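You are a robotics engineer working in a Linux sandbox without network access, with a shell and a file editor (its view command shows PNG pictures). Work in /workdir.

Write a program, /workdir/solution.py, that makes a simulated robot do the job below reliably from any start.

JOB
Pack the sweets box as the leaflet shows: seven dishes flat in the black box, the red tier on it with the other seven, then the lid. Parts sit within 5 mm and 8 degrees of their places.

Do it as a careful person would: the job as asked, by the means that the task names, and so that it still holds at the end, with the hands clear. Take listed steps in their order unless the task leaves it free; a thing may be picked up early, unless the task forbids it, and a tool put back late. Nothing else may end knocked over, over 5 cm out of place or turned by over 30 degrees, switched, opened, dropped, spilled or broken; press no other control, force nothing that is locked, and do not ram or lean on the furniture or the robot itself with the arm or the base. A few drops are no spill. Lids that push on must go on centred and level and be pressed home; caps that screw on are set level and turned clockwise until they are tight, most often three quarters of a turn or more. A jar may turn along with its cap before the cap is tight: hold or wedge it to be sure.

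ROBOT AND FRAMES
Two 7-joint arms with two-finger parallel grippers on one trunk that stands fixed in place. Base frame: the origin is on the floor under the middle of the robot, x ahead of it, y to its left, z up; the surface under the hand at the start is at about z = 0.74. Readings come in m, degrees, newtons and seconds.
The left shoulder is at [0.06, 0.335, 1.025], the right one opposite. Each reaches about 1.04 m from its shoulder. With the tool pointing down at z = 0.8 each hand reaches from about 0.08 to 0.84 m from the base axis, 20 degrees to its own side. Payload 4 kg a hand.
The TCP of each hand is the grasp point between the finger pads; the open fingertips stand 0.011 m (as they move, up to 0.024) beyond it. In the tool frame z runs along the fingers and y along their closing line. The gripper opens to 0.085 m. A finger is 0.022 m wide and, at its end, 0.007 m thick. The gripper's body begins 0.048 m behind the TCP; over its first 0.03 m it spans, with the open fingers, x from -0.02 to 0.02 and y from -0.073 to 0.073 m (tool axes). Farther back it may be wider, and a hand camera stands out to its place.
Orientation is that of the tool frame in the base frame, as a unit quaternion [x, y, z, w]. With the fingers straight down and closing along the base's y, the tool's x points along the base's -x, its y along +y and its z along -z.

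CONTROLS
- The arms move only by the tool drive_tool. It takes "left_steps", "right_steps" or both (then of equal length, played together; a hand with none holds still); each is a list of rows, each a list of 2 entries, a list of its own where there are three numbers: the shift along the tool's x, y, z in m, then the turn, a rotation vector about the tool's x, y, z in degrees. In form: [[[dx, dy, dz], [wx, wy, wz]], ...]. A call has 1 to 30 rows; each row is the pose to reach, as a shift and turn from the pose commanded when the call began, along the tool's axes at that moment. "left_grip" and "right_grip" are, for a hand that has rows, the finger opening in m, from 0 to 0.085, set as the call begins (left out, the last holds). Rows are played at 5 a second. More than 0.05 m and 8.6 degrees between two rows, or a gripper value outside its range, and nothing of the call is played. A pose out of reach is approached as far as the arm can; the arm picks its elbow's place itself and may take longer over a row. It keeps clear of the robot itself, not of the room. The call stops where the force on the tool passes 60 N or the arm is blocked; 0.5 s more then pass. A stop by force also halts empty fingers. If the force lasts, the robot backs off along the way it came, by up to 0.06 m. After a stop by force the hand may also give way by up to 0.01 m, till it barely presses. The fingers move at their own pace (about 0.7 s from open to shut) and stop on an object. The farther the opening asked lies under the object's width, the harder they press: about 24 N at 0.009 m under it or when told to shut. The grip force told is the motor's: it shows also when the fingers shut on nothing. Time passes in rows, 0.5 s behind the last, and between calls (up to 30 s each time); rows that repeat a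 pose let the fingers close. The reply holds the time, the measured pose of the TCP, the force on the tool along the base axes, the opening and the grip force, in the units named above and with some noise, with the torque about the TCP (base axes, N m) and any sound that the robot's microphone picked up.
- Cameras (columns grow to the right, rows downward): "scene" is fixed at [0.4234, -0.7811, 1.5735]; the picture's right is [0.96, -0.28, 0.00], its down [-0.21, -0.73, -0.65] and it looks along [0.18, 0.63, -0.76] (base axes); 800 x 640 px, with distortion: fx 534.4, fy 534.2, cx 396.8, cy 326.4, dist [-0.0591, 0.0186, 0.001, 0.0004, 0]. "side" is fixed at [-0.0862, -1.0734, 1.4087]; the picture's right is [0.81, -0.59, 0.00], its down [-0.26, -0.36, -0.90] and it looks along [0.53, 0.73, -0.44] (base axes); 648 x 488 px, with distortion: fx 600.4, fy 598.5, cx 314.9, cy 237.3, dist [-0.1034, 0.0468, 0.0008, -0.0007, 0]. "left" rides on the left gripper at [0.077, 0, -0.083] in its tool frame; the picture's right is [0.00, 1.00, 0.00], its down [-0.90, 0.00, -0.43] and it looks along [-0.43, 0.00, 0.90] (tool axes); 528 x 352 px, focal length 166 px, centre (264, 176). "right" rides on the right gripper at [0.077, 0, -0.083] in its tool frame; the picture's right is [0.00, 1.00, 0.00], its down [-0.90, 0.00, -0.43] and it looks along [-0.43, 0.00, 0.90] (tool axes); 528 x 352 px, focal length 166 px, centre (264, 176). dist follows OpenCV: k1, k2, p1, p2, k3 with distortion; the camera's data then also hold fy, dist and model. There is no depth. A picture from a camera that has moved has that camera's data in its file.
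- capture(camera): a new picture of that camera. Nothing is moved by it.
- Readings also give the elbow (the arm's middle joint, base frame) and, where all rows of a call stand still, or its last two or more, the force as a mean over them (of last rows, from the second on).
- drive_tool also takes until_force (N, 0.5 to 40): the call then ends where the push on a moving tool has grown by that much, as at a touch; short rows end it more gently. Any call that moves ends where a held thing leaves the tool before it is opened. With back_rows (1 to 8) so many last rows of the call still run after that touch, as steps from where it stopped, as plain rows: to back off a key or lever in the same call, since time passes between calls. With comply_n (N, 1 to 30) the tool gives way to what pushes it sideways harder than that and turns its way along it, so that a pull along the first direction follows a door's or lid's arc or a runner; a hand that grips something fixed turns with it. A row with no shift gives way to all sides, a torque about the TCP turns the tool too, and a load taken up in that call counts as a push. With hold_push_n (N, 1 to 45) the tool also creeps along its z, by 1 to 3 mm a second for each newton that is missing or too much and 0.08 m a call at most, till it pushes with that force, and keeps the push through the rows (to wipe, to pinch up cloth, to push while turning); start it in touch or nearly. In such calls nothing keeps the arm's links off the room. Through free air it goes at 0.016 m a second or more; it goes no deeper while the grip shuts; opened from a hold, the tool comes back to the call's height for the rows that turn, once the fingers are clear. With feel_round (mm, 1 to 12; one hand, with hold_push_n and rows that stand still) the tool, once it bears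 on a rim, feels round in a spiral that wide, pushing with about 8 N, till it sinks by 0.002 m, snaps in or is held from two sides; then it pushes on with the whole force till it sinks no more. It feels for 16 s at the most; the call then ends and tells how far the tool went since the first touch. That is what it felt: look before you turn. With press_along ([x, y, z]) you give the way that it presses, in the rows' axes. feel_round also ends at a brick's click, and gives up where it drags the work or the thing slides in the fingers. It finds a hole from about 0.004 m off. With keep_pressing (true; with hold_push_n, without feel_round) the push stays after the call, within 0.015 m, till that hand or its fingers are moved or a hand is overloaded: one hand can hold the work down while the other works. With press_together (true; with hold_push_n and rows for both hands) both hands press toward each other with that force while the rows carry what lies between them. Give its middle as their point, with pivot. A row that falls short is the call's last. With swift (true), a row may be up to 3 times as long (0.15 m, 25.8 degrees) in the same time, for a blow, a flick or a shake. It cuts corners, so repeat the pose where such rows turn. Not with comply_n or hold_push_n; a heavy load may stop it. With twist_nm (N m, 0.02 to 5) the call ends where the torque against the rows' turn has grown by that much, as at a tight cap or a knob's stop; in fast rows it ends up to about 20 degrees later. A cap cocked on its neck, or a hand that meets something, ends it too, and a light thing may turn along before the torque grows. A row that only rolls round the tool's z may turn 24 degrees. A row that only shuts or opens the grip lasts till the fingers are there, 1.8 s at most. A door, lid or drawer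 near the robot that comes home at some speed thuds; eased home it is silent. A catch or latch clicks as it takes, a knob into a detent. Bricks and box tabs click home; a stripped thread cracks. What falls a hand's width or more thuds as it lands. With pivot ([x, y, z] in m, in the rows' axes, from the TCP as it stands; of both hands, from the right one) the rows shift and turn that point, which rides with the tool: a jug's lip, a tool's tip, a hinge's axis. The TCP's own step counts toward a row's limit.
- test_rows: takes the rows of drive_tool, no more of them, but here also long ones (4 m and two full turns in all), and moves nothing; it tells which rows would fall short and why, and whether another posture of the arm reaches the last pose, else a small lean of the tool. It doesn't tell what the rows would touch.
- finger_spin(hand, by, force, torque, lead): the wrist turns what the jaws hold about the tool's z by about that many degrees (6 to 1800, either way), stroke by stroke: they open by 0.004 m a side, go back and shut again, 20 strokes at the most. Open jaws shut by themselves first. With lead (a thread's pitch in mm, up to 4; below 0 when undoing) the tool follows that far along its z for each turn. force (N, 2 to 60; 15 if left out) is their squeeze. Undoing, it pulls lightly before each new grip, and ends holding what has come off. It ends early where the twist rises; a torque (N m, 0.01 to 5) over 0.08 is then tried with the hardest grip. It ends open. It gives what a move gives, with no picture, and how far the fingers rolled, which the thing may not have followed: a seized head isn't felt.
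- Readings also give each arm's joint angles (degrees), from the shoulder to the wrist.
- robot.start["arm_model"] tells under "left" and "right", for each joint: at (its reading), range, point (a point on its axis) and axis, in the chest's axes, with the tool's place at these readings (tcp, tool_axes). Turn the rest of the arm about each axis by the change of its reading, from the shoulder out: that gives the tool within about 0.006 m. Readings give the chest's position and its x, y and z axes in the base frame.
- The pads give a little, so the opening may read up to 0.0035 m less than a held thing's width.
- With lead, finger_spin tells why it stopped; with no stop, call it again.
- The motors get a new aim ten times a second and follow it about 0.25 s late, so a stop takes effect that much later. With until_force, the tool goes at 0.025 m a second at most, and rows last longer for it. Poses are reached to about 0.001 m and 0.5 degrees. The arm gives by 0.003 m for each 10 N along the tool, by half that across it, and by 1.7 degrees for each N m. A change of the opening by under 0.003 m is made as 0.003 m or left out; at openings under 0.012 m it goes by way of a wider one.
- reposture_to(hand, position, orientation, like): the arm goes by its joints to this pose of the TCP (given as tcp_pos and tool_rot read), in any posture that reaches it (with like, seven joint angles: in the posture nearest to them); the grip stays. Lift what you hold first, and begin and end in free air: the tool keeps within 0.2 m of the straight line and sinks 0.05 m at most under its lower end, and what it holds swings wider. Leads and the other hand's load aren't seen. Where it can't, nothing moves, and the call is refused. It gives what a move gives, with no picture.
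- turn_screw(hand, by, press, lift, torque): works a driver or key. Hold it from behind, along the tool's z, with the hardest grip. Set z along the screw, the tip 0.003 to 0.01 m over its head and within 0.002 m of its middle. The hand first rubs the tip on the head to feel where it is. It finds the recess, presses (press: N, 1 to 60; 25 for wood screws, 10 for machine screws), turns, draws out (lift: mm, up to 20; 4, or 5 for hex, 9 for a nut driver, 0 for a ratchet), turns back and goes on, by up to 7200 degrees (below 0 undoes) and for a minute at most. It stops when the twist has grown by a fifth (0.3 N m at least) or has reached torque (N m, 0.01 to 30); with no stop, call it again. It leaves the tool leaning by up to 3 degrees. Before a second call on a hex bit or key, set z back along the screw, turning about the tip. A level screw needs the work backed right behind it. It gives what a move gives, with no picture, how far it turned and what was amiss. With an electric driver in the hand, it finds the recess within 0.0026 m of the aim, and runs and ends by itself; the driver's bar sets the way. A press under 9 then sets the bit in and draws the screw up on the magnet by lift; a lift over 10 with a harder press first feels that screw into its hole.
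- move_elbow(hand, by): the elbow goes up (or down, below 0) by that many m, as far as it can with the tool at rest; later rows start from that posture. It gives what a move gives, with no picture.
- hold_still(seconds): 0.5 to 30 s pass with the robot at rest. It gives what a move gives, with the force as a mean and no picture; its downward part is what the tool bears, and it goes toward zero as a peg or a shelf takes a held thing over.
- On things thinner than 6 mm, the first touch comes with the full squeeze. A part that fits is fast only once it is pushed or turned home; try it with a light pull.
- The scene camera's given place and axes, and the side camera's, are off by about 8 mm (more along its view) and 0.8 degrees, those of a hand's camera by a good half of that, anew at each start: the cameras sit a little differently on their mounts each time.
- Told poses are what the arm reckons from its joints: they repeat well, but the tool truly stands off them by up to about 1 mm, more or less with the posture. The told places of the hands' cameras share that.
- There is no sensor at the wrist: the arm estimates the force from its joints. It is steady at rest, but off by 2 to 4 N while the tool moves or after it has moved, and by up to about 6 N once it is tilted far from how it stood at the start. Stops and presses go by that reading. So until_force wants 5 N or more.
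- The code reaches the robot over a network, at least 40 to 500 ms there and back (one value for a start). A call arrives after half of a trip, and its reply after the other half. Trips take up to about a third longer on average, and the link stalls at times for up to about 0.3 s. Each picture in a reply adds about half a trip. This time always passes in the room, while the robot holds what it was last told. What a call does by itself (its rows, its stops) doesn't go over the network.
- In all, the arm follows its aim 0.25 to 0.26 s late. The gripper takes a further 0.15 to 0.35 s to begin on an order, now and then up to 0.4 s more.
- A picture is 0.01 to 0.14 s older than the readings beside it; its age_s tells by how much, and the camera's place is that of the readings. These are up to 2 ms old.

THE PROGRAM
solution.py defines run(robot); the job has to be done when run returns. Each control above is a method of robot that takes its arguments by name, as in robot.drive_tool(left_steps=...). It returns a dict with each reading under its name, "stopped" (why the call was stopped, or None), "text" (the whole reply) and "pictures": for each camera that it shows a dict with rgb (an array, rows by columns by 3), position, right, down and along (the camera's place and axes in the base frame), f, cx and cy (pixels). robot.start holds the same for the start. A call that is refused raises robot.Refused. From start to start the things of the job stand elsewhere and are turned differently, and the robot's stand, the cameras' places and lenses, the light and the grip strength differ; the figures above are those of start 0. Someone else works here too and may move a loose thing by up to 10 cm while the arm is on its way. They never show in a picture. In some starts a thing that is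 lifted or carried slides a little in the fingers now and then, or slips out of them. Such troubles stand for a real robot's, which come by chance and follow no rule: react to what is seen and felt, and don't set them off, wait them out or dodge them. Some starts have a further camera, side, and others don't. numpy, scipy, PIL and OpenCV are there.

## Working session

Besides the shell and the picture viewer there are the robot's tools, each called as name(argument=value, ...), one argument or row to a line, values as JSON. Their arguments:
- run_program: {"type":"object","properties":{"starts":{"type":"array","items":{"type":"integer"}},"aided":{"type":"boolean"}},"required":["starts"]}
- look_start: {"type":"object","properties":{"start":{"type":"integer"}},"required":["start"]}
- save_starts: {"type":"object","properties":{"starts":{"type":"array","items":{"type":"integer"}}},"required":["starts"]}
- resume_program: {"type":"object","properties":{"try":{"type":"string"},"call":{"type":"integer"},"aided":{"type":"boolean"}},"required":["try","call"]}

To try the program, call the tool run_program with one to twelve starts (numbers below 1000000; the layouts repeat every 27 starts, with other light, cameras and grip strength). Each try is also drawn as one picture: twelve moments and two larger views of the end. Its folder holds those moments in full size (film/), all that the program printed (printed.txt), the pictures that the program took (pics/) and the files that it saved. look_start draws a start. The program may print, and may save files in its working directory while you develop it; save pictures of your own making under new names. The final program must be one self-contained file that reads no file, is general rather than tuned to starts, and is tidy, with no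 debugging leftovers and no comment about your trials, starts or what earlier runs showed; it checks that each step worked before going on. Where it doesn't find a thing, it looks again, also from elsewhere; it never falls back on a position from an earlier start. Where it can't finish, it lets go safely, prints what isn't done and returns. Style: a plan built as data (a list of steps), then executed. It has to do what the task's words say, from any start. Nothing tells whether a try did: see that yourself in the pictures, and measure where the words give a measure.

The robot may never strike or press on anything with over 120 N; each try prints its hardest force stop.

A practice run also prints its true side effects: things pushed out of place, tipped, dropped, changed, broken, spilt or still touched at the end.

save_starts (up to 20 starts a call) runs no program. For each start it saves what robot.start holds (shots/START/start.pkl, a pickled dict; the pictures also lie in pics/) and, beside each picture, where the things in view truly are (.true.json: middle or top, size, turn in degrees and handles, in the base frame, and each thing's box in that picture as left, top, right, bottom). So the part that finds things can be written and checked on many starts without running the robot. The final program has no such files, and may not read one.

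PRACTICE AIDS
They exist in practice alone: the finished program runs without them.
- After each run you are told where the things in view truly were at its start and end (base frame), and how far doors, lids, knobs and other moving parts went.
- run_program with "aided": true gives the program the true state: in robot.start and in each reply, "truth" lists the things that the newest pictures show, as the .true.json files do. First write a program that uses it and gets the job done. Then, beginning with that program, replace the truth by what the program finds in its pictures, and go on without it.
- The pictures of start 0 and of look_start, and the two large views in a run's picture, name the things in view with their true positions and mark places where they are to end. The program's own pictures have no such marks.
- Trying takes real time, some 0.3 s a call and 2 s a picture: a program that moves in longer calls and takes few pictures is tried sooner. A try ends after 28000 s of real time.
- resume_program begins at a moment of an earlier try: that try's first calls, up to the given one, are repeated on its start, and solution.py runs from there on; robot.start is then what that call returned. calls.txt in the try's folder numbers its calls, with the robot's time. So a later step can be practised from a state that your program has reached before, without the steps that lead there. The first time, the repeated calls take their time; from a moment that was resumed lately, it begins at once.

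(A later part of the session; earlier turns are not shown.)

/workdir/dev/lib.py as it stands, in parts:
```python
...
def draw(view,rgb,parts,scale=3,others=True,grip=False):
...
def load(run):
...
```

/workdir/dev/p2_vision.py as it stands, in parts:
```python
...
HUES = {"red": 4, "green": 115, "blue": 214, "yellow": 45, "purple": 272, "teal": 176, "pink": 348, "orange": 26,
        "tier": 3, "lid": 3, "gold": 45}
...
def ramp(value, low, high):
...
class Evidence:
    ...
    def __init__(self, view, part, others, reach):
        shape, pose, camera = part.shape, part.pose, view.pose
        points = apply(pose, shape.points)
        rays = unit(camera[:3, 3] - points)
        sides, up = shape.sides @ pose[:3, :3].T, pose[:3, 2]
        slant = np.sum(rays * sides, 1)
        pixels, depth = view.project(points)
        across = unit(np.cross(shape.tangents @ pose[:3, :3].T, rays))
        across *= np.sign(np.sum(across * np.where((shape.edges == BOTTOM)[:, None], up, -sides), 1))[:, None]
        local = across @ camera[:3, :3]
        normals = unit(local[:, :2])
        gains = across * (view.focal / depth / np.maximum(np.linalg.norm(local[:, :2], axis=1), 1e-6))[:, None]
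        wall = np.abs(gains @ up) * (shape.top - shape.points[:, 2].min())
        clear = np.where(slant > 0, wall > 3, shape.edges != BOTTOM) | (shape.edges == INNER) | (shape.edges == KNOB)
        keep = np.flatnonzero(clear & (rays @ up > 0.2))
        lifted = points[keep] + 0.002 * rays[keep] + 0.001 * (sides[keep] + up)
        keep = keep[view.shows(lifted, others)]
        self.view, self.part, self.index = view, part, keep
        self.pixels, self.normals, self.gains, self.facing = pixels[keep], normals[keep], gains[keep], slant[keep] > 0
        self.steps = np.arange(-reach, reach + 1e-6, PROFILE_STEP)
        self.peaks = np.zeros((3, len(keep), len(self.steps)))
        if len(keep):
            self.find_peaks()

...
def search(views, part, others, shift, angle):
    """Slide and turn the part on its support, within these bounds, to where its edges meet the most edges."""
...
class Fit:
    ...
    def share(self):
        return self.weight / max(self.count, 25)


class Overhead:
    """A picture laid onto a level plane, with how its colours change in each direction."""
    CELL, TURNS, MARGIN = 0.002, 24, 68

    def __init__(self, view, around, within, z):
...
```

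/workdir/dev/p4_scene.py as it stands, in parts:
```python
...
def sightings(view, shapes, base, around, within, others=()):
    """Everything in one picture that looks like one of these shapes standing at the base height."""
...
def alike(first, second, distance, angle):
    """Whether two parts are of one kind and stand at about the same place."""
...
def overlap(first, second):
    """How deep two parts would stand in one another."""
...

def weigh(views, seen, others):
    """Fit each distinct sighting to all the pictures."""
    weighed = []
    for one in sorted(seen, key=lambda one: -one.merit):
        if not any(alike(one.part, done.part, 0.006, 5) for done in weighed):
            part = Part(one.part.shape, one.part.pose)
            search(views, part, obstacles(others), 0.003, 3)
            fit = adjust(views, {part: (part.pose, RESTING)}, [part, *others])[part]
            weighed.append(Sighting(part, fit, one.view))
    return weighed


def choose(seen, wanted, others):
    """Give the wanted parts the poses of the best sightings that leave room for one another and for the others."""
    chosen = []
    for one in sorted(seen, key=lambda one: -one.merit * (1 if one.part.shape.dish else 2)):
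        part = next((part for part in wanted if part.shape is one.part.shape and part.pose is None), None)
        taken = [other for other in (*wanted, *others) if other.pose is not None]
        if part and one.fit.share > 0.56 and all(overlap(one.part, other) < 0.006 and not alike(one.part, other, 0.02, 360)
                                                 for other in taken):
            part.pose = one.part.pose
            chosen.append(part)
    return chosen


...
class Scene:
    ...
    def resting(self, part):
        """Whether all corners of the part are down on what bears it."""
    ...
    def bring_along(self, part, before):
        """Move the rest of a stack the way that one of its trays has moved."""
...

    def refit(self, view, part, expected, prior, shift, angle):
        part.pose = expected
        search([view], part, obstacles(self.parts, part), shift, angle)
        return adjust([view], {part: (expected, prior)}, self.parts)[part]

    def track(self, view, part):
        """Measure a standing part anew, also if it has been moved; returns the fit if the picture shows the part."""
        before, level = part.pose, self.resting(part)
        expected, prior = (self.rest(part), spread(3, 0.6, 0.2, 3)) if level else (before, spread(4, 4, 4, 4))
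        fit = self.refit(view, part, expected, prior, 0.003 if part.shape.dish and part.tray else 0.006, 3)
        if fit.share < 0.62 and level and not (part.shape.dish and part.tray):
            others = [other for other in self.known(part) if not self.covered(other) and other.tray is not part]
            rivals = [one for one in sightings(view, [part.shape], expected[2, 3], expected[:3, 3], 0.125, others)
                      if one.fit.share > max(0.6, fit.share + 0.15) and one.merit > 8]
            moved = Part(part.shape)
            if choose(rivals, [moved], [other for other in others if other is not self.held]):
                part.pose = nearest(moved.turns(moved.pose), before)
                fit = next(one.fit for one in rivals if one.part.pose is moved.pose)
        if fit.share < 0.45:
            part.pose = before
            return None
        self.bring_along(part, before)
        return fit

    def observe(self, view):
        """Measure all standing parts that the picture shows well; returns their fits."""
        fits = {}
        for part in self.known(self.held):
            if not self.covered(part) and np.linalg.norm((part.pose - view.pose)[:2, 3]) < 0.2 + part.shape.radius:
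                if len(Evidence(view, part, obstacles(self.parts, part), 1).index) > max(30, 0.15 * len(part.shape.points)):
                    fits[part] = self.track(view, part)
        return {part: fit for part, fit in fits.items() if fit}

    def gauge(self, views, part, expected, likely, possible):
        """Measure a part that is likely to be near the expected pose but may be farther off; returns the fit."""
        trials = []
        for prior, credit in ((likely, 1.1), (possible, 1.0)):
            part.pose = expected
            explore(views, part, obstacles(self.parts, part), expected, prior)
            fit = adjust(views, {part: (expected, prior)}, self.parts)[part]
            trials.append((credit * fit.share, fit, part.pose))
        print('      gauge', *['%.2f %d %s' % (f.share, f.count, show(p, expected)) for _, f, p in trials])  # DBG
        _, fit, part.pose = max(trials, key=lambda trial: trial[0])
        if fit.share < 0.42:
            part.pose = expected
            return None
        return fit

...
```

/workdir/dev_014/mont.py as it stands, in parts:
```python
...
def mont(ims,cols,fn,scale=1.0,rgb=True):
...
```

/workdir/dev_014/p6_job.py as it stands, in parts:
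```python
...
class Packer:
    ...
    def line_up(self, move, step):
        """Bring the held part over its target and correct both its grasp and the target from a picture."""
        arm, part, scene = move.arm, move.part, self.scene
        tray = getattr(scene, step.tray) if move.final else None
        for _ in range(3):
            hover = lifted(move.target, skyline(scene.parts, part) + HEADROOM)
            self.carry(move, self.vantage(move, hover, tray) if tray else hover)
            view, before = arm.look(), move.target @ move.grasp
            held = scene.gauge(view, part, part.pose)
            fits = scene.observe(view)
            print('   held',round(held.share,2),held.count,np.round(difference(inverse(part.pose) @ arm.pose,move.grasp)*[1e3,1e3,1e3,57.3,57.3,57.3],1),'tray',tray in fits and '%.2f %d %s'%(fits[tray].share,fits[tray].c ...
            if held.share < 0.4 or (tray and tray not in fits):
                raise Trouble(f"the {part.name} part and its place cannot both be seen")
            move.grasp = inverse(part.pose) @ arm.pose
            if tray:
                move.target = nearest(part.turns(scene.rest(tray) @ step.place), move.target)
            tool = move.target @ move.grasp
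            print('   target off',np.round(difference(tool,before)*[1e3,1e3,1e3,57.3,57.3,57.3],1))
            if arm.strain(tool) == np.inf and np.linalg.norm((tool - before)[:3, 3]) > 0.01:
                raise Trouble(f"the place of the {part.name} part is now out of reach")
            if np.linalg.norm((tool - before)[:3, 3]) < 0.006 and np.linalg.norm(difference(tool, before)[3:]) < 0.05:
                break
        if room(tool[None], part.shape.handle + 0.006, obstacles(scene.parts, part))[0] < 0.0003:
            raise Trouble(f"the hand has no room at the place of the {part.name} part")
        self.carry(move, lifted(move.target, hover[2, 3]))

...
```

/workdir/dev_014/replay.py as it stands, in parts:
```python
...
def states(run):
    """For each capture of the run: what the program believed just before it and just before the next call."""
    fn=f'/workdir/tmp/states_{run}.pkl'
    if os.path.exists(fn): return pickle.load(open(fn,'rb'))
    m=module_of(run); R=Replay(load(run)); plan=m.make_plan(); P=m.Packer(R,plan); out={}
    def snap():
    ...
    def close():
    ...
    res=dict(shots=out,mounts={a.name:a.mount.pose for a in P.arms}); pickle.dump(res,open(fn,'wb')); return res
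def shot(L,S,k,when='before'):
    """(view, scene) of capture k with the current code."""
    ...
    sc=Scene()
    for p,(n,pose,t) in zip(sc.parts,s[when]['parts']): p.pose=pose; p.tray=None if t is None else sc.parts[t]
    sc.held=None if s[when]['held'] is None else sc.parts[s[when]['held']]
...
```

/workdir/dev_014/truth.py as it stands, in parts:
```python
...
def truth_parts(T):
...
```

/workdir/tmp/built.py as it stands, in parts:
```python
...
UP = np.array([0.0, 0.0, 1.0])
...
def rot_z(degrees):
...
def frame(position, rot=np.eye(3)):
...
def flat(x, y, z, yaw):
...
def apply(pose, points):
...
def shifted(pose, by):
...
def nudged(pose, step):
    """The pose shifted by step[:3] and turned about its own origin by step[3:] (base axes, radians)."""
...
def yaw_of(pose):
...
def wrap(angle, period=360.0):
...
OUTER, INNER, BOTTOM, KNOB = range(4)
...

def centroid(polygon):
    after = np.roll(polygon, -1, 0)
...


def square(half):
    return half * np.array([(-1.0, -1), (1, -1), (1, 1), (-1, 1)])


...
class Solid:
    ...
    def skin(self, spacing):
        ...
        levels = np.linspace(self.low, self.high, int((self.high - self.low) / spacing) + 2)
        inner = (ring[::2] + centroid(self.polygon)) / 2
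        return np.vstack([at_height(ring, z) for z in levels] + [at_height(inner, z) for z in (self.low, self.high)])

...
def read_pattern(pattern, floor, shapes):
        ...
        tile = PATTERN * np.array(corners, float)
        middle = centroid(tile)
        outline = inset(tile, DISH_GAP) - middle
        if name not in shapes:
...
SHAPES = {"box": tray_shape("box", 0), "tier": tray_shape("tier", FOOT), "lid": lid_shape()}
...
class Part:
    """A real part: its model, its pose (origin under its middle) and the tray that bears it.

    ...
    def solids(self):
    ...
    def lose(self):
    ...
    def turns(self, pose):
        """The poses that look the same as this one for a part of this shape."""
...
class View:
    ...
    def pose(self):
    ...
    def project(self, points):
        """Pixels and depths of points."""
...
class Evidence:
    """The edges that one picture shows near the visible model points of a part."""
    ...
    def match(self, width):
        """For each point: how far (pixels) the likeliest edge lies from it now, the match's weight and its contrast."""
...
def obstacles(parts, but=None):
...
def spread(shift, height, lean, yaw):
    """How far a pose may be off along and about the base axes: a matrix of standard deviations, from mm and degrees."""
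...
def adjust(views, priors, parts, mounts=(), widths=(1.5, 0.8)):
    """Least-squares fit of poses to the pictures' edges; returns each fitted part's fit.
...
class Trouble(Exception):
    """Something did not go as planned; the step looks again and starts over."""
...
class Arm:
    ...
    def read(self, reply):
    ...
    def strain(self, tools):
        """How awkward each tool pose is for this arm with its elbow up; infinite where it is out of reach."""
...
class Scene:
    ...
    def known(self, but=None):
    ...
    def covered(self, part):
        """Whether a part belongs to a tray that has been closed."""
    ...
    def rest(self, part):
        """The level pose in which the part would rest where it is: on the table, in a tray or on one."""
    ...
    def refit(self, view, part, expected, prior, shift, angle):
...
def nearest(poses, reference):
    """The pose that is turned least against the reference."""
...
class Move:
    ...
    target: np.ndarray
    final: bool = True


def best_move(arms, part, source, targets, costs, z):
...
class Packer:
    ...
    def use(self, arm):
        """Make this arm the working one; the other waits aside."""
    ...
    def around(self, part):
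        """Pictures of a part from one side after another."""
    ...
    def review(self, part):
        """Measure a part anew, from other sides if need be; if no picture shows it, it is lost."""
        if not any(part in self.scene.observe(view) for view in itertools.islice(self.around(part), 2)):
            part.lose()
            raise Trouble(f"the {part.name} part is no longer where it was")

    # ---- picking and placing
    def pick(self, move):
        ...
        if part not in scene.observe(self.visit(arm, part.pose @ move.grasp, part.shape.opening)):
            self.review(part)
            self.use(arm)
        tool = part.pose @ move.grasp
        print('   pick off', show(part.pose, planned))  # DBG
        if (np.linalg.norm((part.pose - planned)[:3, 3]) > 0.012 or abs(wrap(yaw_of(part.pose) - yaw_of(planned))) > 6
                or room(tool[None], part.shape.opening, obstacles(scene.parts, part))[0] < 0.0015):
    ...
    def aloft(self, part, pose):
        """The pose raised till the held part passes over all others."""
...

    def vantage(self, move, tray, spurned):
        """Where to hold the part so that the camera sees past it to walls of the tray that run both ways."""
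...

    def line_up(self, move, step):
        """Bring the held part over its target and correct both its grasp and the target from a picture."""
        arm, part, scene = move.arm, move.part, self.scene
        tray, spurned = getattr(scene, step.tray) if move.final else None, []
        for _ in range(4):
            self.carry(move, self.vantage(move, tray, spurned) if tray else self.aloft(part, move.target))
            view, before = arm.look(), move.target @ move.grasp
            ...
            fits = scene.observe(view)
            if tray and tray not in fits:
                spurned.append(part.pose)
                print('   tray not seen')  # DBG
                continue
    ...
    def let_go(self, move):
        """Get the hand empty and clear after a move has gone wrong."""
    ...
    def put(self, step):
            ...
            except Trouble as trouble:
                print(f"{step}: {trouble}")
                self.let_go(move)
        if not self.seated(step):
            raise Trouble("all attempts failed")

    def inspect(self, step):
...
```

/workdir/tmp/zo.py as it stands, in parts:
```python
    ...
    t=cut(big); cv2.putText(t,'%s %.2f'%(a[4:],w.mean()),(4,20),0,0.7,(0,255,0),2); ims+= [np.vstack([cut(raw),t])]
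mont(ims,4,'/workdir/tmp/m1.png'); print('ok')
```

```bash
cd /workdir && python3 - <<'EOF'
p='dev/p1_model.py'; s=open(p).read()
s=s.replace("        middle = centroid(tile)\n","        middle = tile.mean(0)\n")
s=s.replace("(ring[::2] + centroid(self.polygon)) / 2","(ring[::2] + self.polygon.mean(0)) / 2")
a=s.index("def centroid("); b=s.index("def square(")
s=s[:a]+s[b:]
s=s.replace('''its pose (origin under its middle)''','''its pose (origin under its middle or its knob)''')
open(p,'w').write(s)
p='dev/replay.py'; s=open(p).read()
s=s.replace("p.pose=pose; p.tray","p.pose=pose if pose is None or not S.get('old') else pose@frame(OLD.get(n,[0,0,0])); p.tray")
s=s.replace("def shot(","OLD={'pink':[0,-.002279,0],'purple':[.00265,-.000837,0],'teal':[-.00265,-.000837,0]}\ndef shot(")
s=s.replace("    if os.path.exists(fn): return pickle.load(open(fn,'rb'))","    if os.path.exists(fn): return {**pickle.load(open(fn,'rb')),'old':run<'016'}")
open(p,'w').write(s)
EOF
cat > dev/cases.py <<'EOF'
# cases of (view, scene with true poses) from aided runs
import sys; sys.path.insert(0,'/workdir/dev')
from replay import *
def true_scene(L,S,k):
    v,sc=shot(L,S,k,'after'); T=L[k][2].get('truth') or []; sure=[]
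    T=[t for t in T if t['name'].split()[0] in list(SHAPES)+['sweets','upper'] and t['tilt']<2]
    for q in truth_parts(T):
        c=[p for p in sc.known(sc.held) if p.shape is q.shape and np.linalg.norm((p.pose-q.pose)[:3,3])<0.012]
        if c:
            p=c[0]; t=nearest(q.turns(q.pose),p.pose)
            yaw=yaw_of(t)+np.clip(wrap(yaw_of(p.pose)-yaw_of(t)),-.5,.5)
            p.pose=flat(*t[:3,3],yaw); sure.append(p)
    return v,sc,sure
def cases(runs,step=1):
    for run in runs:
        L=load(run); S=states(run)
        for k in list(S['shots'])[::step]:
            if k<33: continue
            v,sc,sure=true_scene(L,S,k)
            for p in sure:
                if not sc.covered(p) and np.linalg.norm((p.pose-v.pose)[:2,3])<0.2+p.shape.radius and len(Evidence(v,p,obstacles(sc.parts,p),1).index)>max(30,0.15*len(p.shape.points)):
                    yield run,k,v,sc,p
EOF
cat > tmp/h.py <<'EOF'
import sys; sys.path.insert(0,'/workdir/dev')
from cases import *
import built
if len(sys.argv)>3: exec(open(sys.argv[3]).read(),built.__dict__)
rng=np.random.default_rng(0); out=[]
for run,k,v,sc,p in cases(sys.argv[1].split(',')):
    if p.shape.dish and rng.random()>0.4: continue
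    t=p.pose; e=sc.rest(p); y=np.degrees(0.0012/p.shape.radius)
    def stay(e):
        p.pose=e; f=adjust([v],{p:(e,spread(1.2,.6,.2,y))},sc.parts)[p]; return f,p.pose
    def move(e):
        f=sc.refit(v,p,e,spread(4,.6,.2,4),0.008,5); return f,p.pose
    err=lambda q: np.linalg.norm((q-t)[:2,3])*1000
    f0,q0=stay(e); f1,q1=move(e)
    d=rng.uniform(0.003,0.007)*rot_z(rng.uniform(0,360))[0]; e2=nudged(e,np.r_[d,0,0,np.radians(rng.normal()*y)])
    f2,q2=stay(e2); f3,q3=move(e2)
    out.append((run,k,p.name,e[2,3]>0.742,np.linalg.norm((t-v.pose)[:2,3]),sc.held is not None,f0.count,f0.share,err(q0),f1.share,err(q1),f2.share,err(q2),f3.share,err(q3)))
    p.pose=t
pickle.dump(out,open(sys.argv[2],'wb'))
EOF
cat > tmp/hs.py <<'EOF'
import pickle,numpy as np,sys
R=pickle.load(open('tmp/ha.pkl','rb'))+pickle.load(open('tmp/hb.pkl','rb'))
def grp(r): return r[2] if r[2] in('box','tier','lid') else 'dish in' if r[3] else 'dish out'
for g in ('box','tier','lid','dish in','dish out'):
  for near in (1,0):
    X=np.array([r[4:] for r in R if grp(r)==g and (r[4]<(0.16 if g[0]!='d' else 0.12))==near],float)
    if not len(X): continue
    d,held,n,s0,e0,s1,e1,s2,e2,s3,e3=X.T
    false=(e1>2.5)*(s1-s0); gain=(s3-s2)[(e2>2)&(e3<2)]
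    print('%-8s %s n%4d share p2/10/50 %s err p50/95/max %s | false wins %d top %s | true gain p5/25/50 %s unfound %d'%(g,'near' if near else 'far ',len(X),np.percentile(s0,[2,10,50]).round(2),np.percentile(e0,[50,95,100]).round(1),(false>0).sum(),np.sort(false)[::-1][:3].round(2),np.percentile(gain,[5,25,50]).round(2) if len(gain) else '',((e2>2)&(e3>=2)).sum()))
EOF
cat > tmp/h.sh <<'EOF'
export OMP_NUM_THREADS=1; cd /workdir
python3 tmp/h.py 015_start0,015_start4 tmp/ha.pkl $1 & (sleep 1; python3 tmp/h.py 015_start1,015_start5 tmp/hb.pkl $1); wait; python3 tmp/hs.py
EOF
time sh tmp/h.sh
```

```text
box      near n  99 share p2/10/50 [0.54 0.56 0.7 ] err p50/95/max [0.7 1.3 3.6] | false wins 27 top [0.07 0.07 0.06] | true gain p5/25/50 [0.05 0.17 0.25] unfound 32
box      far  n  15 share p2/10/50 [0.55 0.61 0.73] err p50/95/max [0.7 1.6 1.7] | false wins 1 top [0.07 0.   0.  ] | true gain p5/25/50 [0.02 0.1  0.16] unfound 1
tier     near n  89 share p2/10/50 [0.64 0.72 0.79] err p50/95/max [0.7 1.3 2.5] | false wins 0 top [-0. -0. -0.] | true gain p5/25/50 [0.13 0.22 0.32] unfound 1
tier     far  n  84 share p2/10/50 [0.58 0.74 0.86] err p50/95/max [0.6 1.3 1.9] | false wins 2 top [ 0.03  0.03 -0.  ] | true gain p5/25/50 [0.08 0.17 0.38] unfound 25
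lid      near n  15 share p2/10/50 [0.84 0.86 0.9 ] err p50/95/max [0.8 1.5 1.6] | false wins 0 top [-0.  0.  0.] | true gain p5/25/50 [0.22 0.27 0.3 ] unfound 0
lid      far  n  57 share p2/10/50 [0.48 0.71 0.9 ] err p50/95/max [1.3 2.3 2.8] | false wins 6 top [0.35 0.31 0.31] | true gain p5/25/50 [0.01 0.04 0.11] unfound 17
dish in  near n 128 share p2/10/50 [0.65 0.74 0.87] err p50/95/max [0.8 1.5 2.1] | false wins 0 top [ 0. -0.  0.] | true gain p5/25/50 [0.25 0.37 0.44] unfound 1
dish in  far  n  26 share p2/10/50 [0.54 0.8  0.9 ] err p50/95/max [1.  2.3 2.8] | false wins 1 top [ 0.01 -0.   -0.  ] | true gain p5/25/50 [0.02 0.1  0.26] unfound 3
dish out near n  60 share p2/10/50 [0.62 0.72 0.88] err p50/95/max [1.  1.9 2.3] | false wins 0 top [-0.  0.  0.] | true gain p5/25/50 [0.2  0.36 0.47] unfound 3
dish out far  n 188 share p2/10/50 [0.5  0.72 0.87] err p50/95/max [0.9 2.1 2.6] | false wins 4 top [0.01 0.   0.  ] | true gain p5/25/50 [0.   0.11 0.36] unfound 18
real	1m3.813s
user	1m56.285s
sys	0m0.583s
```

```bash
cd /workdir && cat > tmp/q.py <<'EOF'
import sys; sys.path.insert(0,'/workdir/dev')
from cases import *
ims=[]; prof={}
for run,k,v,sc,p in cases(['015_start0','015_start1','015_start4','015_start5']):
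    if p.name!='box' or np.linalg.norm((p.pose-v.pose)[:2,3])>0.16: continue
    e=sc.rest(p); p.pose=e; f=adjust([v],{p:(e,spread(0.7,.6,.2,.4))},sc.parts)[p]
    E=Evidence(v,p,obstacles(sc.parts,p),3); m,w,_=E.match(1.0); ed=p.shape.edges[E.index]
    for a in (OUTER,INNER,BOTTOM):
        for fa in (0,1):
            r=(ed==a)&(E.facing==fa)
            if r.sum()>8: prof.setdefault((a,fa),[]).append((w[r].mean(),np.median(m[r]),r.sum()))
    if (run[-1],k) in [('0',41),('0',44),('1',57),('1',60),('4',74),('5',41),('5',72),('5',75)] or 0:
        c=v.project(apply(p.pose,UP*0.05))[0]; im=draw(v,np.uint8(255*(v.rgb/255)**.7),[p],2.4); x,y=np.int32(np.clip(c,[140,100],[528-140,252])*2.4)
        im=im[max(y-240,0):y+240,max(x-336,0):x+336].copy(); cv2.putText(im,'%s %d %.2f'%(run[-1],k,f.share),(4,20),0,0.7,(0,255,0),2); ims.append(cv2.resize(im,(672,480)))
for k,r in sorted(prof.items()): r=np.array(r); print(k,len(r),'w',np.percentile(r[:,0],[10,50,90]),'miss',np.percentile(r[:,1],[10,50,90]),'n',np.median(r[:,2]))
mont(ims,3,'/workdir/tmp/m1.png'); print('ok',len(ims))
EOF
OMP_NUM_THREADS=1 python3 tmp/q.py
```

```text
(0, 0) 99 w [0.745 0.874 0.947] miss [-0.082  0.121  0.263] n 73.0
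(0, 1) 42 w [0.17  0.185 0.714] miss [-2.531 -0.488  0.046] n 43.0
(1, 0) 34 w [0.591 0.736 0.858] miss [-0.445 -0.176  0.147] n 41.0
(1, 1) 95 w [0.495 0.63  0.74 ] miss [-0.352 -0.099  0.147] n 75.0
(2, 1) 39 w [0.545 0.595 0.787] miss [-0.565 -0.413 -0.024] n 29.0
ok 4
```

View /workdir/tmp/m1.png

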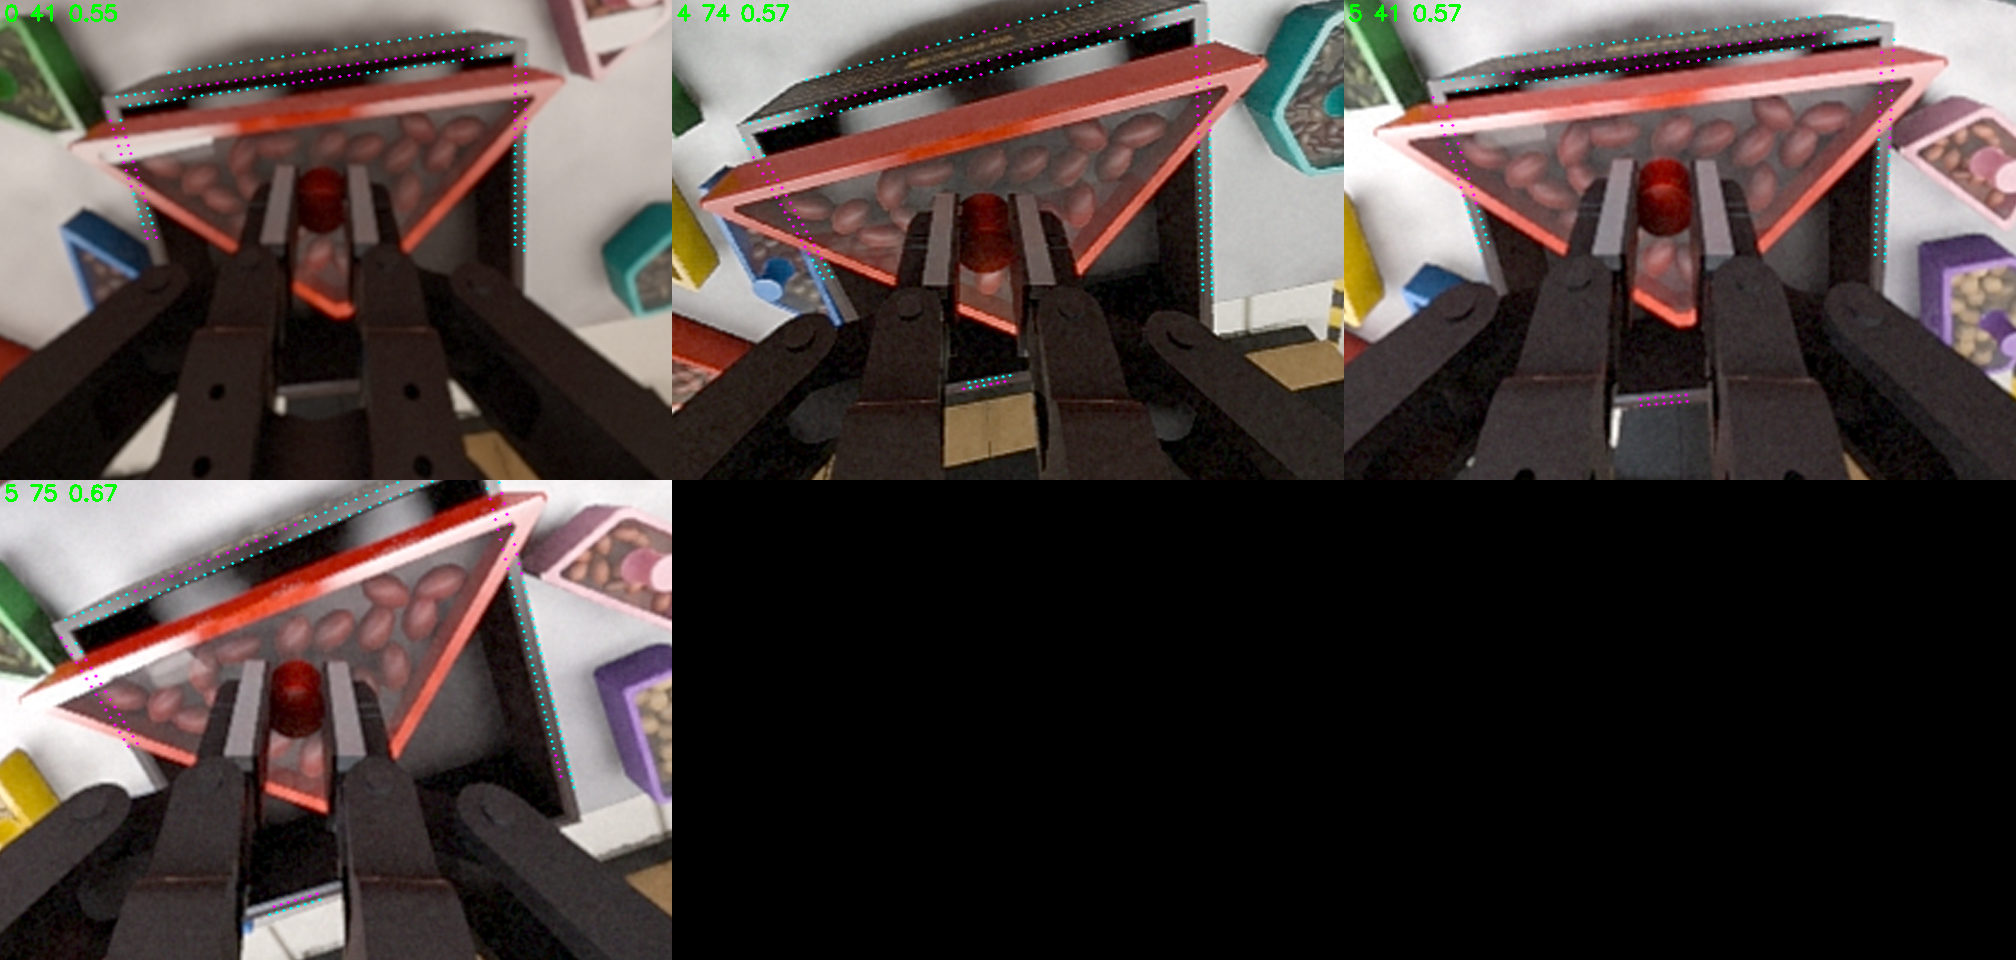

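```bash
cd /workdir && python3 - <<'EOF'
p='dev/p2_vision.py'; s=open(p).read()
old="        keep = np.flatnonzero(clear & (rays @ up > 0.2))\n"
new="        black_on_black = (part.name == \"box\") & (shape.edges == OUTER) & (slant > 0)\n        keep = np.flatnonzero(clear & ~black_on_black & (rays @ up > 0.2))\n"
assert old in s; s=s.replace(old,new); open(p,'w').write(s)
EOF
sh tmp/h.sh | grep -E "box|dish"
cat > tmp/v1.py <<'EOF'
_l=likeness
def likeness(colour,pixels):
    if colour=='box':
        light, chroma = pixels[..., 0], np.hypot(pixels[..., 1], pixels[..., 2])
        return (0.6+0.4*ramp(light, 0.95, 0.65)) * ramp(chroma, 0.16, 0.08)
    return _l(colour,pixels)
def edge_sense(colour, edge, facing, change):
    brighter = change[0]
    def toward(c):
        hue = np.float32(np.radians(HUES[c])); return change[1] * np.cos(hue) + change[2] * np.sin(hue)
    if colour == "box":
        sense = -brighter if edge == BOTTOM else np.where(facing, brighter, -brighter if edge == OUTER else 1)
        return ramp(sense, -0.05, 0.25)*(ramp(np.abs(toward('gold')),0.45,0.25) if edge==INNER else 1)
    sense = brighter if edge != BOTTOM else -brighter if colour in('tier','lid') else np.abs(brighter)
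    if colour != "white":
        sense = np.maximum(sense, toward(colour))
    return ramp(sense, -0.05, 0.25)
EOF
sh tmp/h.sh tmp/v1.py | grep -E "box|dish"
```

```text
box      near n  99 share p2/10/50 [0.63 0.66 0.72] err p50/95/max [0.6 1.2 1.5] | false wins 3 top [0.07 0.04 0.01] | true gain p5/25/50 [0.03 0.15 0.25] unfound 20
box      far  n  15 share p2/10/50 [0.61 0.62 0.71] err p50/95/max [0.7 1.9 2.2] | false wins 5 top [0.1  0.07 0.06] | true gain p5/25/50 [0.03 0.17 0.18] unfound 5
dish in  near n 128 share p2/10/50 [0.65 0.74 0.87] err p50/95/max [0.8 1.5 2.1] | false wins 0 top [ 0. -0.  0.] | true gain p5/25/50 [0.25 0.37 0.44] unfound 1
dish in  far  n  26 share p2/10/50 [0.54 0.8  0.9 ] err p50/95/max [1.  2.3 2.8] | false wins 1 top [ 0.01 -0.   -0.  ] | true gain p5/25/50 [0.02 0.1  0.26] unfound 3
dish out near n  60 share p2/10/50 [0.62 0.72 0.88] err p50/95/max [1.  1.9 2.3] | false wins 0 top [-0.  0.  0.] | true gain p5/25/50 [0.2  0.36 0.47] unfound 3
dish out far  n 188 share p2/10/50 [0.5  0.72 0.87] err p50/95/max [0.9 2.1 2.6] | false wins 4 top [0.01 0.   0.  ] | true gain p5/25/50 [0.   0.11 0.36] unfound 18
box      near n  99 share p2/10/50 [0.64 0.67 0.73] err p50/95/max [0.7 1.2 1.4] | false wins 6 top [0.07 0.04 0.03] | true gain p5/25/50 [0.04 0.14 0.23] unfound 20
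box      far  n  15 share p2/10/50 [0.4  0.57 0.72] err p50/95/max [0.6 1.8 2.2] | false wins 6 top [0.41 0.1  0.08] | true gain p5/25/50 [0.02 0.1  0.13] unfound 5
dish in  near n 128 share p2/10/50 [0.65 0.74 0.87] err p50/95/max [0.8 1.5 2.1] | false wins 0 top [ 0. -0.  0.] | true gain p5/25/50 [0.25 0.36 0.44] unfound 1
dish in  far  n  26 share p2/10/50 [0.54 0.8  0.9 ] err p50/95/max [1.  2.3 2.8] | false wins 1 top [ 0.01 -0.   -0.  ] | true gain p5/25/50 [0.02 0.1  0.26] unfound 3
dish out near n  60 share p2/10/50 [0.62 0.72 0.88] err p50/95/max [1.  1.9 2.3] | false wins 0 top [-0.  0.  0.] | true gain p5/25/50 [0.2  0.36 0.47] unfound 3
dish out far  n 188 share p2/10/50 [0.5  0.72 0.87] err p50/95/max [0.9 2.1 2.6] | false wins 4 top [0.01 0.   0.  ] | true gain p5/25/50 [0.   0.11 0.36] unfound 18
```

```bash
cd /workdir && python3 - <<'EOF'
p='dev/p4_scene.py'; s=open(p).read()
a=s.index("    def refit(self"); b=s.index("    def gauge(self")
s=s[:a]+'''    def track(self, view, part):
        """Measure a standing part anew; returns the fit if the picture shows the part.

        The part counts as moved only where another pose fits clearly better than the old one.
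        """
        before, level = part.pose, self.resting(part)
        expected, height, lean = (self.rest(part), 0.6, 0.2) if level else (before, 3, 3)
        part.pose = expected
        prior = spread(1.2, height, lean, np.degrees(0.0012 / part.shape.radius))
        trials = [(adjust([view], {part: (expected, prior)}, self.parts)[part], part.pose)]
        if trials[0][0].share < 0.85:
            part.pose = expected
            search([view], part, obstacles(self.parts, part), 0.008, 5)
            trials.append((adjust([view], {part: (expected, spread(4, height, lean, 4))}, self.parts)[part], part.pose))
        if max(fit.share for fit, _ in trials) < 0.62 and level and not (part.shape.dish and part.tray):
            trials += self.moved(view, part, expected)

        def credit(trial):
            return trial[0].share - 0.12 * ramp(np.linalg.norm((trial[1] - expected)[:3, 3]), 0.002, 0.004)

        fit, part.pose = max([trials[0], *(trial for trial in trials if trial[0].sharp)], key=credit)
        if fit.share < 0.45:
            part.pose = before
            return None
        self.bring_along(part, before)
        return fit

    def moved(self, view, part, expected):
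        """Fits and poses of free places near the expected one where the picture shows a part of this kind."""
        others = [other for other in self.known(part) if not self.covered(other) and other.tray is not part]
        seen = sightings(view, [part.shape], expected[2, 3], expected[:3, 3], 0.125, others)
        return [(one.fit, nearest(part.turns(one.part.pose), expected)) for one in seen
                if one.fit.share > 0.6 and one.merit > 8 and has_room(one.part, others)]

    def observe(self, view):
        """Measure all standing parts that the picture shows well; returns their fits."""
        fits = {}
        for part in self.known(self.held):
            if not self.covered(part) and np.linalg.norm((part.pose - view.pose)[:2, 3]) < 0.1 + part.shape.radius:
                if len(Evidence(view, part, obstacles(self.parts, part), 1).index) > max(30, 0.15 * len(part.shape.points)):
                    fits[part] = self.track(view, part)
        return {part: fit for part, fit in fits.items() if fit}

'''+s[b:]
s=s.replace('''def weigh(views''','''def has_room(part, others):
    return all(overlap(part, other) < 0.006 and not alike(part, other, 0.02, 360) for other in others)


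def weigh(views''')
s=s.replace('''        if part and one.fit.share > 0.56 and all(overlap(one.part, other) < 0.006 and not alike(one.part, other, 0.02, 360)
                                                 for other in taken):
''','''        if part and one.fit.share > 0.56 and has_room(one.part, taken):
''')
open(p,'w').write(s)
p='dev/p2_vision.py'; s=open(p).read()
s=s.replace('''        return self.weight / max(self.count, 25)
''','''        return self.weight / max(self.count, 25)

    @property
    def sharp(self):
        """Whether the edges run enough ways to fix the part's place."""
        return self.sigmas[:2].max() < 0.0008
''')
open(p,'w').write(s)
EOF
cat > tmp/h2.py <<'EOF'
import sys; sys.path.insert(0,'/workdir/dev')
from cases import *
rng=np.random.default_rng(0); out=[]
for run,k,v,sc,p in cases(sys.argv[1].split(',')):
    if np.linalg.norm((p.pose-v.pose)[:2,3])>0.1+p.shape.radius or (p.shape.dish and rng.random()>0.4): continue
    t=p.pose; keep=[q.pose for q in sc.parts]; r=[]
    for lo,hi,yw in((0,0.001,.2),(0.003,0.007,1),(0.02,0.09,10)):
        if hi>0.01 and (p.tray or rng.random()>0.4): r+=[np.nan,np.nan]; continue
        p.pose=nudged(t,np.r_[rng.uniform(lo,hi)*rot_z(rng.uniform(0,360))[0],0,0,np.radians(rng.normal()*yw)]); sc.bring_along(p,t)
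        f=sc.track(v,p); r+=[f.share if f else 0,np.linalg.norm((p.pose-t)[:2,3])*1000]
        for q,a in zip(sc.parts,keep): q.pose=a
    out.append((run,k,p.name,t[2,3]>0.742,*r))
pickle.dump(out,open(sys.argv[2],'wb'))
EOF
cat > tmp/hs2.py <<'EOF'
import pickle,numpy as np,sys
R=pickle.load(open('tmp/ha.pkl','rb'))+pickle.load(open('tmp/hb.pkl','rb'))
def grp(r): return r[2] if r[2] in('box','tier','lid') else 'dish in' if r[3] else 'dish out'
for g in ('box','tier','lid','dish in','dish out'):
    X=np.array([r[4:] for r in R if grp(r)==g],float); o='%-8s n%4d'%(g,len(X))
    for j in range(3):
        s,e=X[:,2*j],X[:,2*j+1]; ok=~np.isnan(s); s,e=s[ok],e[ok]
        o+=' | right %3d unseen %3d wrong %3d %s'%(((s>0)&(e<2.5)).sum(),(s==0).sum(),((s>0)&(e>=2.5)).sum(),np.sort(s[e>=2.5])[::-1][:3].round(2))
    print(o)
print([(r[0][-1],r[1],r[2],round(r[4],2),round(r[5],1)) for r in R if r[5]>2.5 or r[4]==0])
EOF
cat > tmp/h2.sh <<'EOF'
export OMP_NUM_THREADS=1; cd /workdir
python3 tmp/h2.py 015_start0,015_start4 tmp/ha.pkl $1 & (sleep 1; python3 tmp/h2.py 015_start1,015_start5 tmp/hb.pkl $1); wait; python3 tmp/hs2.py
EOF
time sh tmp/h2.sh
```

```text
box      n 105 | right 105 unseen   0 wrong   0 [] | right  66 unseen   1 wrong  38 [0.79 0.79 0.74] | right  20 unseen   3 wrong  14 [0.76 0.73 0.73]
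tier     n 135 | right 134 unseen   0 wrong   1 [0.91] | right 103 unseen  16 wrong  16 [0.93 0.92 0.92] | right  10 unseen  10 wrong   0 [0. 0. 0.]
lid      n  27 | right  27 unseen   0 wrong   0 [] | right  22 unseen   0 wrong   5 [0.93 0.91 0.9 ] | right   9 unseen   1 wrong   1 [0.53 0.  ]
dish in  n 174 | right 173 unseen   0 wrong   1 [0.96] | right 168 unseen   0 wrong   6 [0.96 0.96 0.95] | right   3 unseen   1 wrong   0 [0.]
dish out n 105 | right 104 unseen   0 wrong   1 [0.95] | right 104 unseen   0 wrong   1 [0.95] | right  42 unseen   4 wrong   2 [0.76 0.53 0.  ]
[('1', 46, 'red', np.float64(0.95), np.float64(2.6)), ('1', 63, 'tier', np.float64(0.91), np.float64(3.4)), ('5', 195, 'red', np.float64(0.96), np.float64(2.6))]
real	0m45.122s
user	1m26.607s
sys	0m0.509s
```

```bash
cd /workdir && python3 - <<'EOF'
p='dev/p6_job.py'; s=open(p).read()
a=s.index("    def vantage(self"); b=s.index("    def line_up(self")
s=s[:a]+'''    def vantage(self, move, tray):
        """A new place to hold the part so that the camera sees past it to far walls of the tray that run both ways."""
        hover = self.aloft(move.part, move.target)
        best = (-np.inf, hover)
        for far, way in [(0, 0), *itertools.product((0.035, 0.06, 0.085, 0.115, 0.15), range(0, 360, 30))]:
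            pose = shifted(hover, far * rot_z(way)[0])
            if (move.arm.strain(pose @ move.grasp) < np.inf
                    and all(np.linalg.norm((pose - other)[:3, 3]) > 0.04 for other in move.vantages)):
                shown = Evidence(move.arm.view.moved(pose @ move.grasp), tray, Part(move.part.shape, pose).solids(), 1)
                ways = tray.shape.tangents[shown.index[shown.facing & (tray.shape.edges[shown.index] == INNER)], :2]
                best = max(best, (min(*np.abs(ways).sum(0), 18) - 60 * far, pose), key=lambda trial: trial[0])
        move.vantages.append(best[1])
        return best[1]

'''+s[b:]
s=s.replace("        tray, spurned = getattr(scene, step.tray) if move.final else None, []\n","        tray = getattr(scene, step.tray) if move.final else None\n")
s=s.replace("self.vantage(move, tray, spurned)","self.vantage(move, tray)")
s=s.replace('''            if tray and tray not in fits:
                spurned.append(part.pose)
''','''            if tray and not (tray in fits and fits[tray].sharp):
''')
s=s.replace('''                print(f"{step}: {trouble}")
                self.let_go(move)
''','''                print(f"{step}: {trouble}")
                self.let_go(move)
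                if move.vantages:
                    self.review(tray)
''')
s=s.replace('''        if not any(part in self.scene.observe(view) for view in itertools.islice(self.around(part), 2)):
            part.lose()
            raise Trouble(f"the {part.name} part is no longer where it was")
''','''        for view in itertools.islice(self.around(part), 2):
            fit = self.scene.observe(view).get(part)
            if fit and fit.sharp and fit.share > 0.55:
                return
        part.lose()
''')
s=s.replace('''            self.review(part)
            self.use(arm)
''','''            self.review(part)
            if part.pose is None:
                raise Trouble(f"the {part.name} part is no longer where it was")
            self.use(arm)
''')
open(p,'w').write(s)
p='dev/p5_moves.py'; s=open(p).read()
s=s.replace("    final: bool = True\n","    final: bool = True\n    vantages: list = field(default_factory=list)\n")
open(p,'w').write(s)
EOF
cat tmp/sv.py; cat > tmp/q.py <<'EOF'
import sys; sys.path.insert(0,'/workdir/dev')
from replay import *
import built
for run in sys.argv[1:]:
    L=load(run); S=states(run); ks=list(S['shots'])
    for a,k in zip(ks,ks[1:]):
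        s=S['shots'][k]; h=S['shots'][a]['after']['held']
        if h is not None and s['after']['held'] is None:
            v,sc=shot(L,S,k,'before'); p=sc.parts[h]; sc.held=None
            if p.shape.dish and p.pose is not None:
                print(run[-1],k,p.name,end=''); sc.gauge([v],p,sc.rest(p),spread(2,0.6,0.2,2.5),spread(4,5,0.3/p.shape.radius,5))
EOF
export OMP_NUM_THREADS=1; python3 tmp/q.py 015_start0 015_start1 015_start5 | grep -E "pink|purple|teal|yellow"
```

```text
import sys; sys.path.insert(0,'dev')
from truth import *
cv2.setNumThreads(1)
L=load(sys.argv[1]); T=start_truth(int(sys.argv[1].split('start')[1])); V,M=views_of(L)
for h in('left','right'):
    vs=[v for v in V[2:] if v.hand==h][:7]; t=time.time()
    W=calibrate(M[h],vs); print(h,round(time.time()-t),mmdeg(difference(M[h].pose,np.eye(4))))
    for w in sorted(W,key=lambda w:-w.merit):
        m=[q for q in T if alike(q,w.part,0.008,4)]
        print(' ',w.part.name,'%.2f %d'%(w.fit.share,w.fit.count),'T' if m else 'F',np.round((w.part.pose-m[0].pose)[:3,3]*1000,1) if m else w.part.pose[:2,3],end=';')
    print()
0 98 yellow      gauge 0.83 136 [-0.2 -0.1 -0.1 0.0 0.0 -0.0] 0.83 136 [-0.4 -0.2 -0.7 0.0 0.3 0.0]
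0 113 yellow      gauge 0.84 114 [0.1 -0.2 0.2 -0.0 0.0 -0.5] 0.83 122 [-0.1 -0.3 0.9 -0.8 0.4 -0.7]
0 141 yellow      gauge 0.75 132 [0.4 0.9 -0.4 -0.0 0.0 0.1] 0.76 132 [-0.3 1.3 -1.4 -0.3 1.2 0.2]
0 175 purple      gauge 0.78 140 [0.7 0.7 0.2 -0.0 0.1 0.2] 0.78 139 [0.3 0.7 0.1 -0.0 0.8 0.3]
0 188 purple      gauge 0.79 141 [0.6 0.2 0.2 0.0 0.1 0.1] 0.79 141 [0.3 0.3 0.2 0.1 0.5 0.1]
0 201 purple      gauge 0.78 136 [0.0 0.6 0.1 -0.0 0.0 -0.3] 0.78 132 [-0.3 0.5 -0.0 -0.1 0.6 -0.3]
0 214 purple      gauge 0.79 140 [0.3 0.9 0.3 0.0 0.0 0.0] 0.79 140 [0.2 0.9 0.3 0.1 0.3 0.0]
0 227 purple      gauge 0.78 130 [-0.1 -0.4 0.2 0.0 0.0 -0.2] 0.78 128 [-0.4 -0.3 0.2 0.1 0.5 -0.2]
0 240 teal      gauge 0.82 65 [0.2 0.7 -0.0 -0.0 0.0 1.2] 0.82 65 [0.2 0.7 0.0 -0.0 0.2 1.4]
0 253 purple      gauge 0.71 73 [-0.4 -0.1 -0.0 -0.0 -0.0 -0.1] 0.72 72 [-0.4 -0.1 -0.1 -0.2 -0.1 -0.1]
0 266 teal      gauge 0.85 152 [0.3 0.9 -0.0 -0.0 0.1 -0.1] 0.85 152 [-0.1 0.8 -0.2 -0.4 0.7 0.0]
0 279 pink      gauge 0.89 75 [-0.0 -0.6 0.1 -0.1 0.0 0.1] 0.91 74 [-0.3 -0.7 0.5 -0.9 0.5 -0.3]
0 296 pink      gauge 0.72 108 [0.1 -0.1 -0.0 -0.0 0.0 0.8] 0.76 121 [-0.4 -0.4 -0.1 -0.4 0.8 0.7]
0 309 pink      gauge 0.76 102 [0.4 -0.2 0.3 -0.0 0.0 0.3] 0.80 122 [0.0 -0.5 0.6 -0.8 0.7 0.4]
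1 126 yellow      gauge 0.92 72 [-0.5 -0.0 0.1 0.0 0.0 -0.2] 0.92 72 [-0.7 -0.3 1.4 -0.1 0.6 -0.2]
1 141 yellow      gauge 0.86 131 [-0.8 -0.0 0.2 -0.0 0.0 -0.6] 0.86 137 [-0.9 -0.3 0.5 -1.0 0.2 -0.8]
1 154 yellow      gauge 0.81 113 [-0.1 -0.5 0.3 -0.0 0.0 0.1] 0.82 113 [-0.1 -0.4 1.5 -0.8 0.1 -0.1]
1 182 yellow      gauge 0.86 123 [0.7 0.4 -0.2 -0.0 0.0 -0.3] 0.86 123 [0.3 0.6 -0.8 0.1 0.6 -0.3]
1 243 purple      gauge 0.78 141 [0.4 -0.0 0.1 -0.0 0.0 0.4] 0.78 141 [0.1 -0.1 0.0 -0.2 0.4 0.4]
1 256 teal      gauge 0.76 68 [0.3 0.0 -0.1 0.0 0.0 -0.1] 0.76 68 [0.1 -0.0 -0.3 0.0 0.3 -0.1]
1 270 purple      gauge 0.76 147 [0.5 -0.5 -0.2 -0.0 0.0 0.3] 0.77 147 [-0.0 -0.6 -0.9 -0.5 1.0 0.5]
1 283 purple      gauge 0.79 71 [0.5 -0.3 0.1 -0.0 0.0 0.1] 0.79 71 [0.6 -0.5 0.3 -0.4 0.2 0.3]
1 296 teal      gauge 0.83 144 [0.1 -0.6 0.1 -0.0 0.0 -0.4] 0.84 144 [-0.1 -0.8 0.1 -0.4 0.4 -0.3]
1 309 pink      gauge 0.79 76 [0.0 -0.4 0.0 -0.1 -0.0 -0.3] 0.80 76 [0.1 -0.9 -0.2 -1.0 -0.0 -0.5]
1 322 pink      gauge 0.85 76 [0.4 -0.3 -0.0 0.0 0.0 0.1] 0.85 76 [0.3 -0.2 -0.1 0.3 0.1 0.2]
1 336 pink      gauge 0.65 129 [0.1 0.9 0.0 -0.1 -0.0 -0.5] 0.65 129 [0.1 0.4 -0.3 -0.9 -0.1 -0.5]
5 148 yellow      gauge 0.91 137 [0.3 0.4 -0.1 0.0 0.0 -0.7] 0.91 137 [0.2 0.6 -0.3 0.3 0.2 -0.6]
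5 163 yellow      gauge 0.88 139 [0.0 0.2 0.2 -0.0 0.0 -0.2] 0.88 141 [-0.5 0.2 0.8 -0.5 0.9 -0.5]
5 191 yellow      gauge 0.86 131 [0.0 0.4 0.1 0.0 -0.0 -0.1] 0.86 131 [0.1 0.6 0.2 0.5 -0.1 -0.2]
5 223 purple      gauge 0.71 85 [0.2 -0.2 -0.1 0.1 0.0 -0.5] 0.71 83 [-0.2 0.2 -0.3 0.9 0.8 -0.6]
5 236 purple      gauge 0.81 142 [0.6 0.0 0.1 0.0 0.1 0.0] 0.82 142 [0.3 0.1 -0.0 0.3 0.5 -0.0]
5 251 teal      gauge 0.89 79 [-0.2 -1.7 -0.4 0.0 0.0 0.3] 0.89 79 [-0.7 -1.8 -0.8 -0.1 0.7 0.2]
5 264 purple      gauge 0.84 79 [-0.5 0.7 -0.5 -0.0 0.0 -0.1] 0.84 79 [-1.0 0.7 -1.0 -0.3 0.4 0.2]
5 277 teal      gauge 0.89 132 [-0.1 -0.1 0.1 0.0 -0.0 0.2] 0.89 135 [-0.0 -0.1 0.1 0.1 -0.1 0.1]
5 290 pink      gauge 0.73 78 [1.6 -0.4 0.1 -0.1 0.0 0.6] 0.75 77 [0.9 0.2 1.5 -0.8 1.1 -0.3]
5 303 pink      gauge 0.78 130 [-0.4 -0.1 0.1 -0.0 0.0 0.1] 0.78 130 [-0.6 -0.6 -0.2 -0.6 0.3 0.0]
```

```bash
cd /workdir && export OMP_NUM_THREADS=1; (python3 tmp/sv.py 015_start4 > tmp/o1 &  python3 tmp/sv.py 015_start1 > tmp/o2; wait); cat tmp/o1 tmp/o2
```

```text
left 18 [-3.554 -1.348  8.201  0.084  0.333  0.209]
  red 0.92 1048 T [ 0.2 -0.6  0.2];  tier 0.85 999 T [ 0.8 -0.2 -0.5];  green 0.81 1085 T [-0.3  0.6 -0. ];  yellow 0.92 768 T [0.1 0.7 0.1];  red 0.85 770 T [1.4 0.5 0.5];  blue 0.90 647 T [-0.5 -0.1  0.3];  white 0.85 610 T [ 1.2 -0.2 -0.3];  yellow 0.79 476 T [-0.4  0.5  0. ];  box 0.64 851 T [ 0.2 -1.  -0.3];  lid 0.95 169 T [ 1.  -1.8  0. ];
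right 21 [ -1.437  -2.445 -11.419   0.218   0.08    0.395]
  teal 0.86 548 T [-0.6  0.6  1.2];  orange 0.86 543 F [ 0.559 -0.258];  teal 0.82 556 T [2.2 3.  3.9];  purple 0.72 721 T [0.5 0.3 2. ];  purple 0.82 473 T [0.  3.1 1.5];  red 0.57 1254 F [ 0.845 -0.209];  pink 0.61 777 T [3.8 1.7 0.3];  red 0.55 1369 F [ 0.752 -0.115];  tier 0.57 816 T [-0.4  0.6 -0.5];  lid 0.63 402 T [ 3.6 -1.3  0.2];  yellow 0.86 146 T [-3.8  2.5  0. ];  green 0.69 216 T [-2.6  2.3  0. ];
left 18 [-3.478 -1.721 -7.454  0.126  0.237 -0.038]
  tier 0.78 1175 T [ 0.1 -0.  -0.3];  green 0.74 1079 T [-1.2  0.1  0.3];  red 0.72 1137 T [-1.   1.6  0.1];  yellow 0.85 647 T [-0.8  1.3 -0.3];  yellow 0.84 644 T [ 0.6  0.7 -0. ];  blue 0.83 631 T [-0.1 -0.4  0.3];  red 0.77 734 T [ 0.2 -0.3  0. ];  white 0.85 544 T [-0.3 -0.1  0.1];  box 0.64 699 T [ 0.3 -1.5 -0.1];  lid 0.83 174 T [-0.4 -1.9 -0.2];  teal 0.81 165 T [-0.8 -1.9 -0. ];
right 19 [ 1.308 -2.065 -4.695 -0.016 -0.083  0.036]
  teal 0.81 943 T [-0.4  0.5  0.7];  pink 0.83 708 T [ 0.8 -0.1 -0.2];  tier 0.79 654 T [-0.8  1.6 -0. ];  purple 0.75 714 T [ 0.9 -1.   0.1];  lid 0.79 590 T [-1.   0.3 -0.6];  box 0.65 911 T [0.5 0.1 0.2];  purple 0.69 607 T [-0.1 -1.   0.3];  orange 0.68 533 F [ 0.539 -0.506];  teal 0.64 550 T [ 0.6 -0.6 -0.2];  green 0.63 216 T [-1.8  2.2 -0.1];
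```

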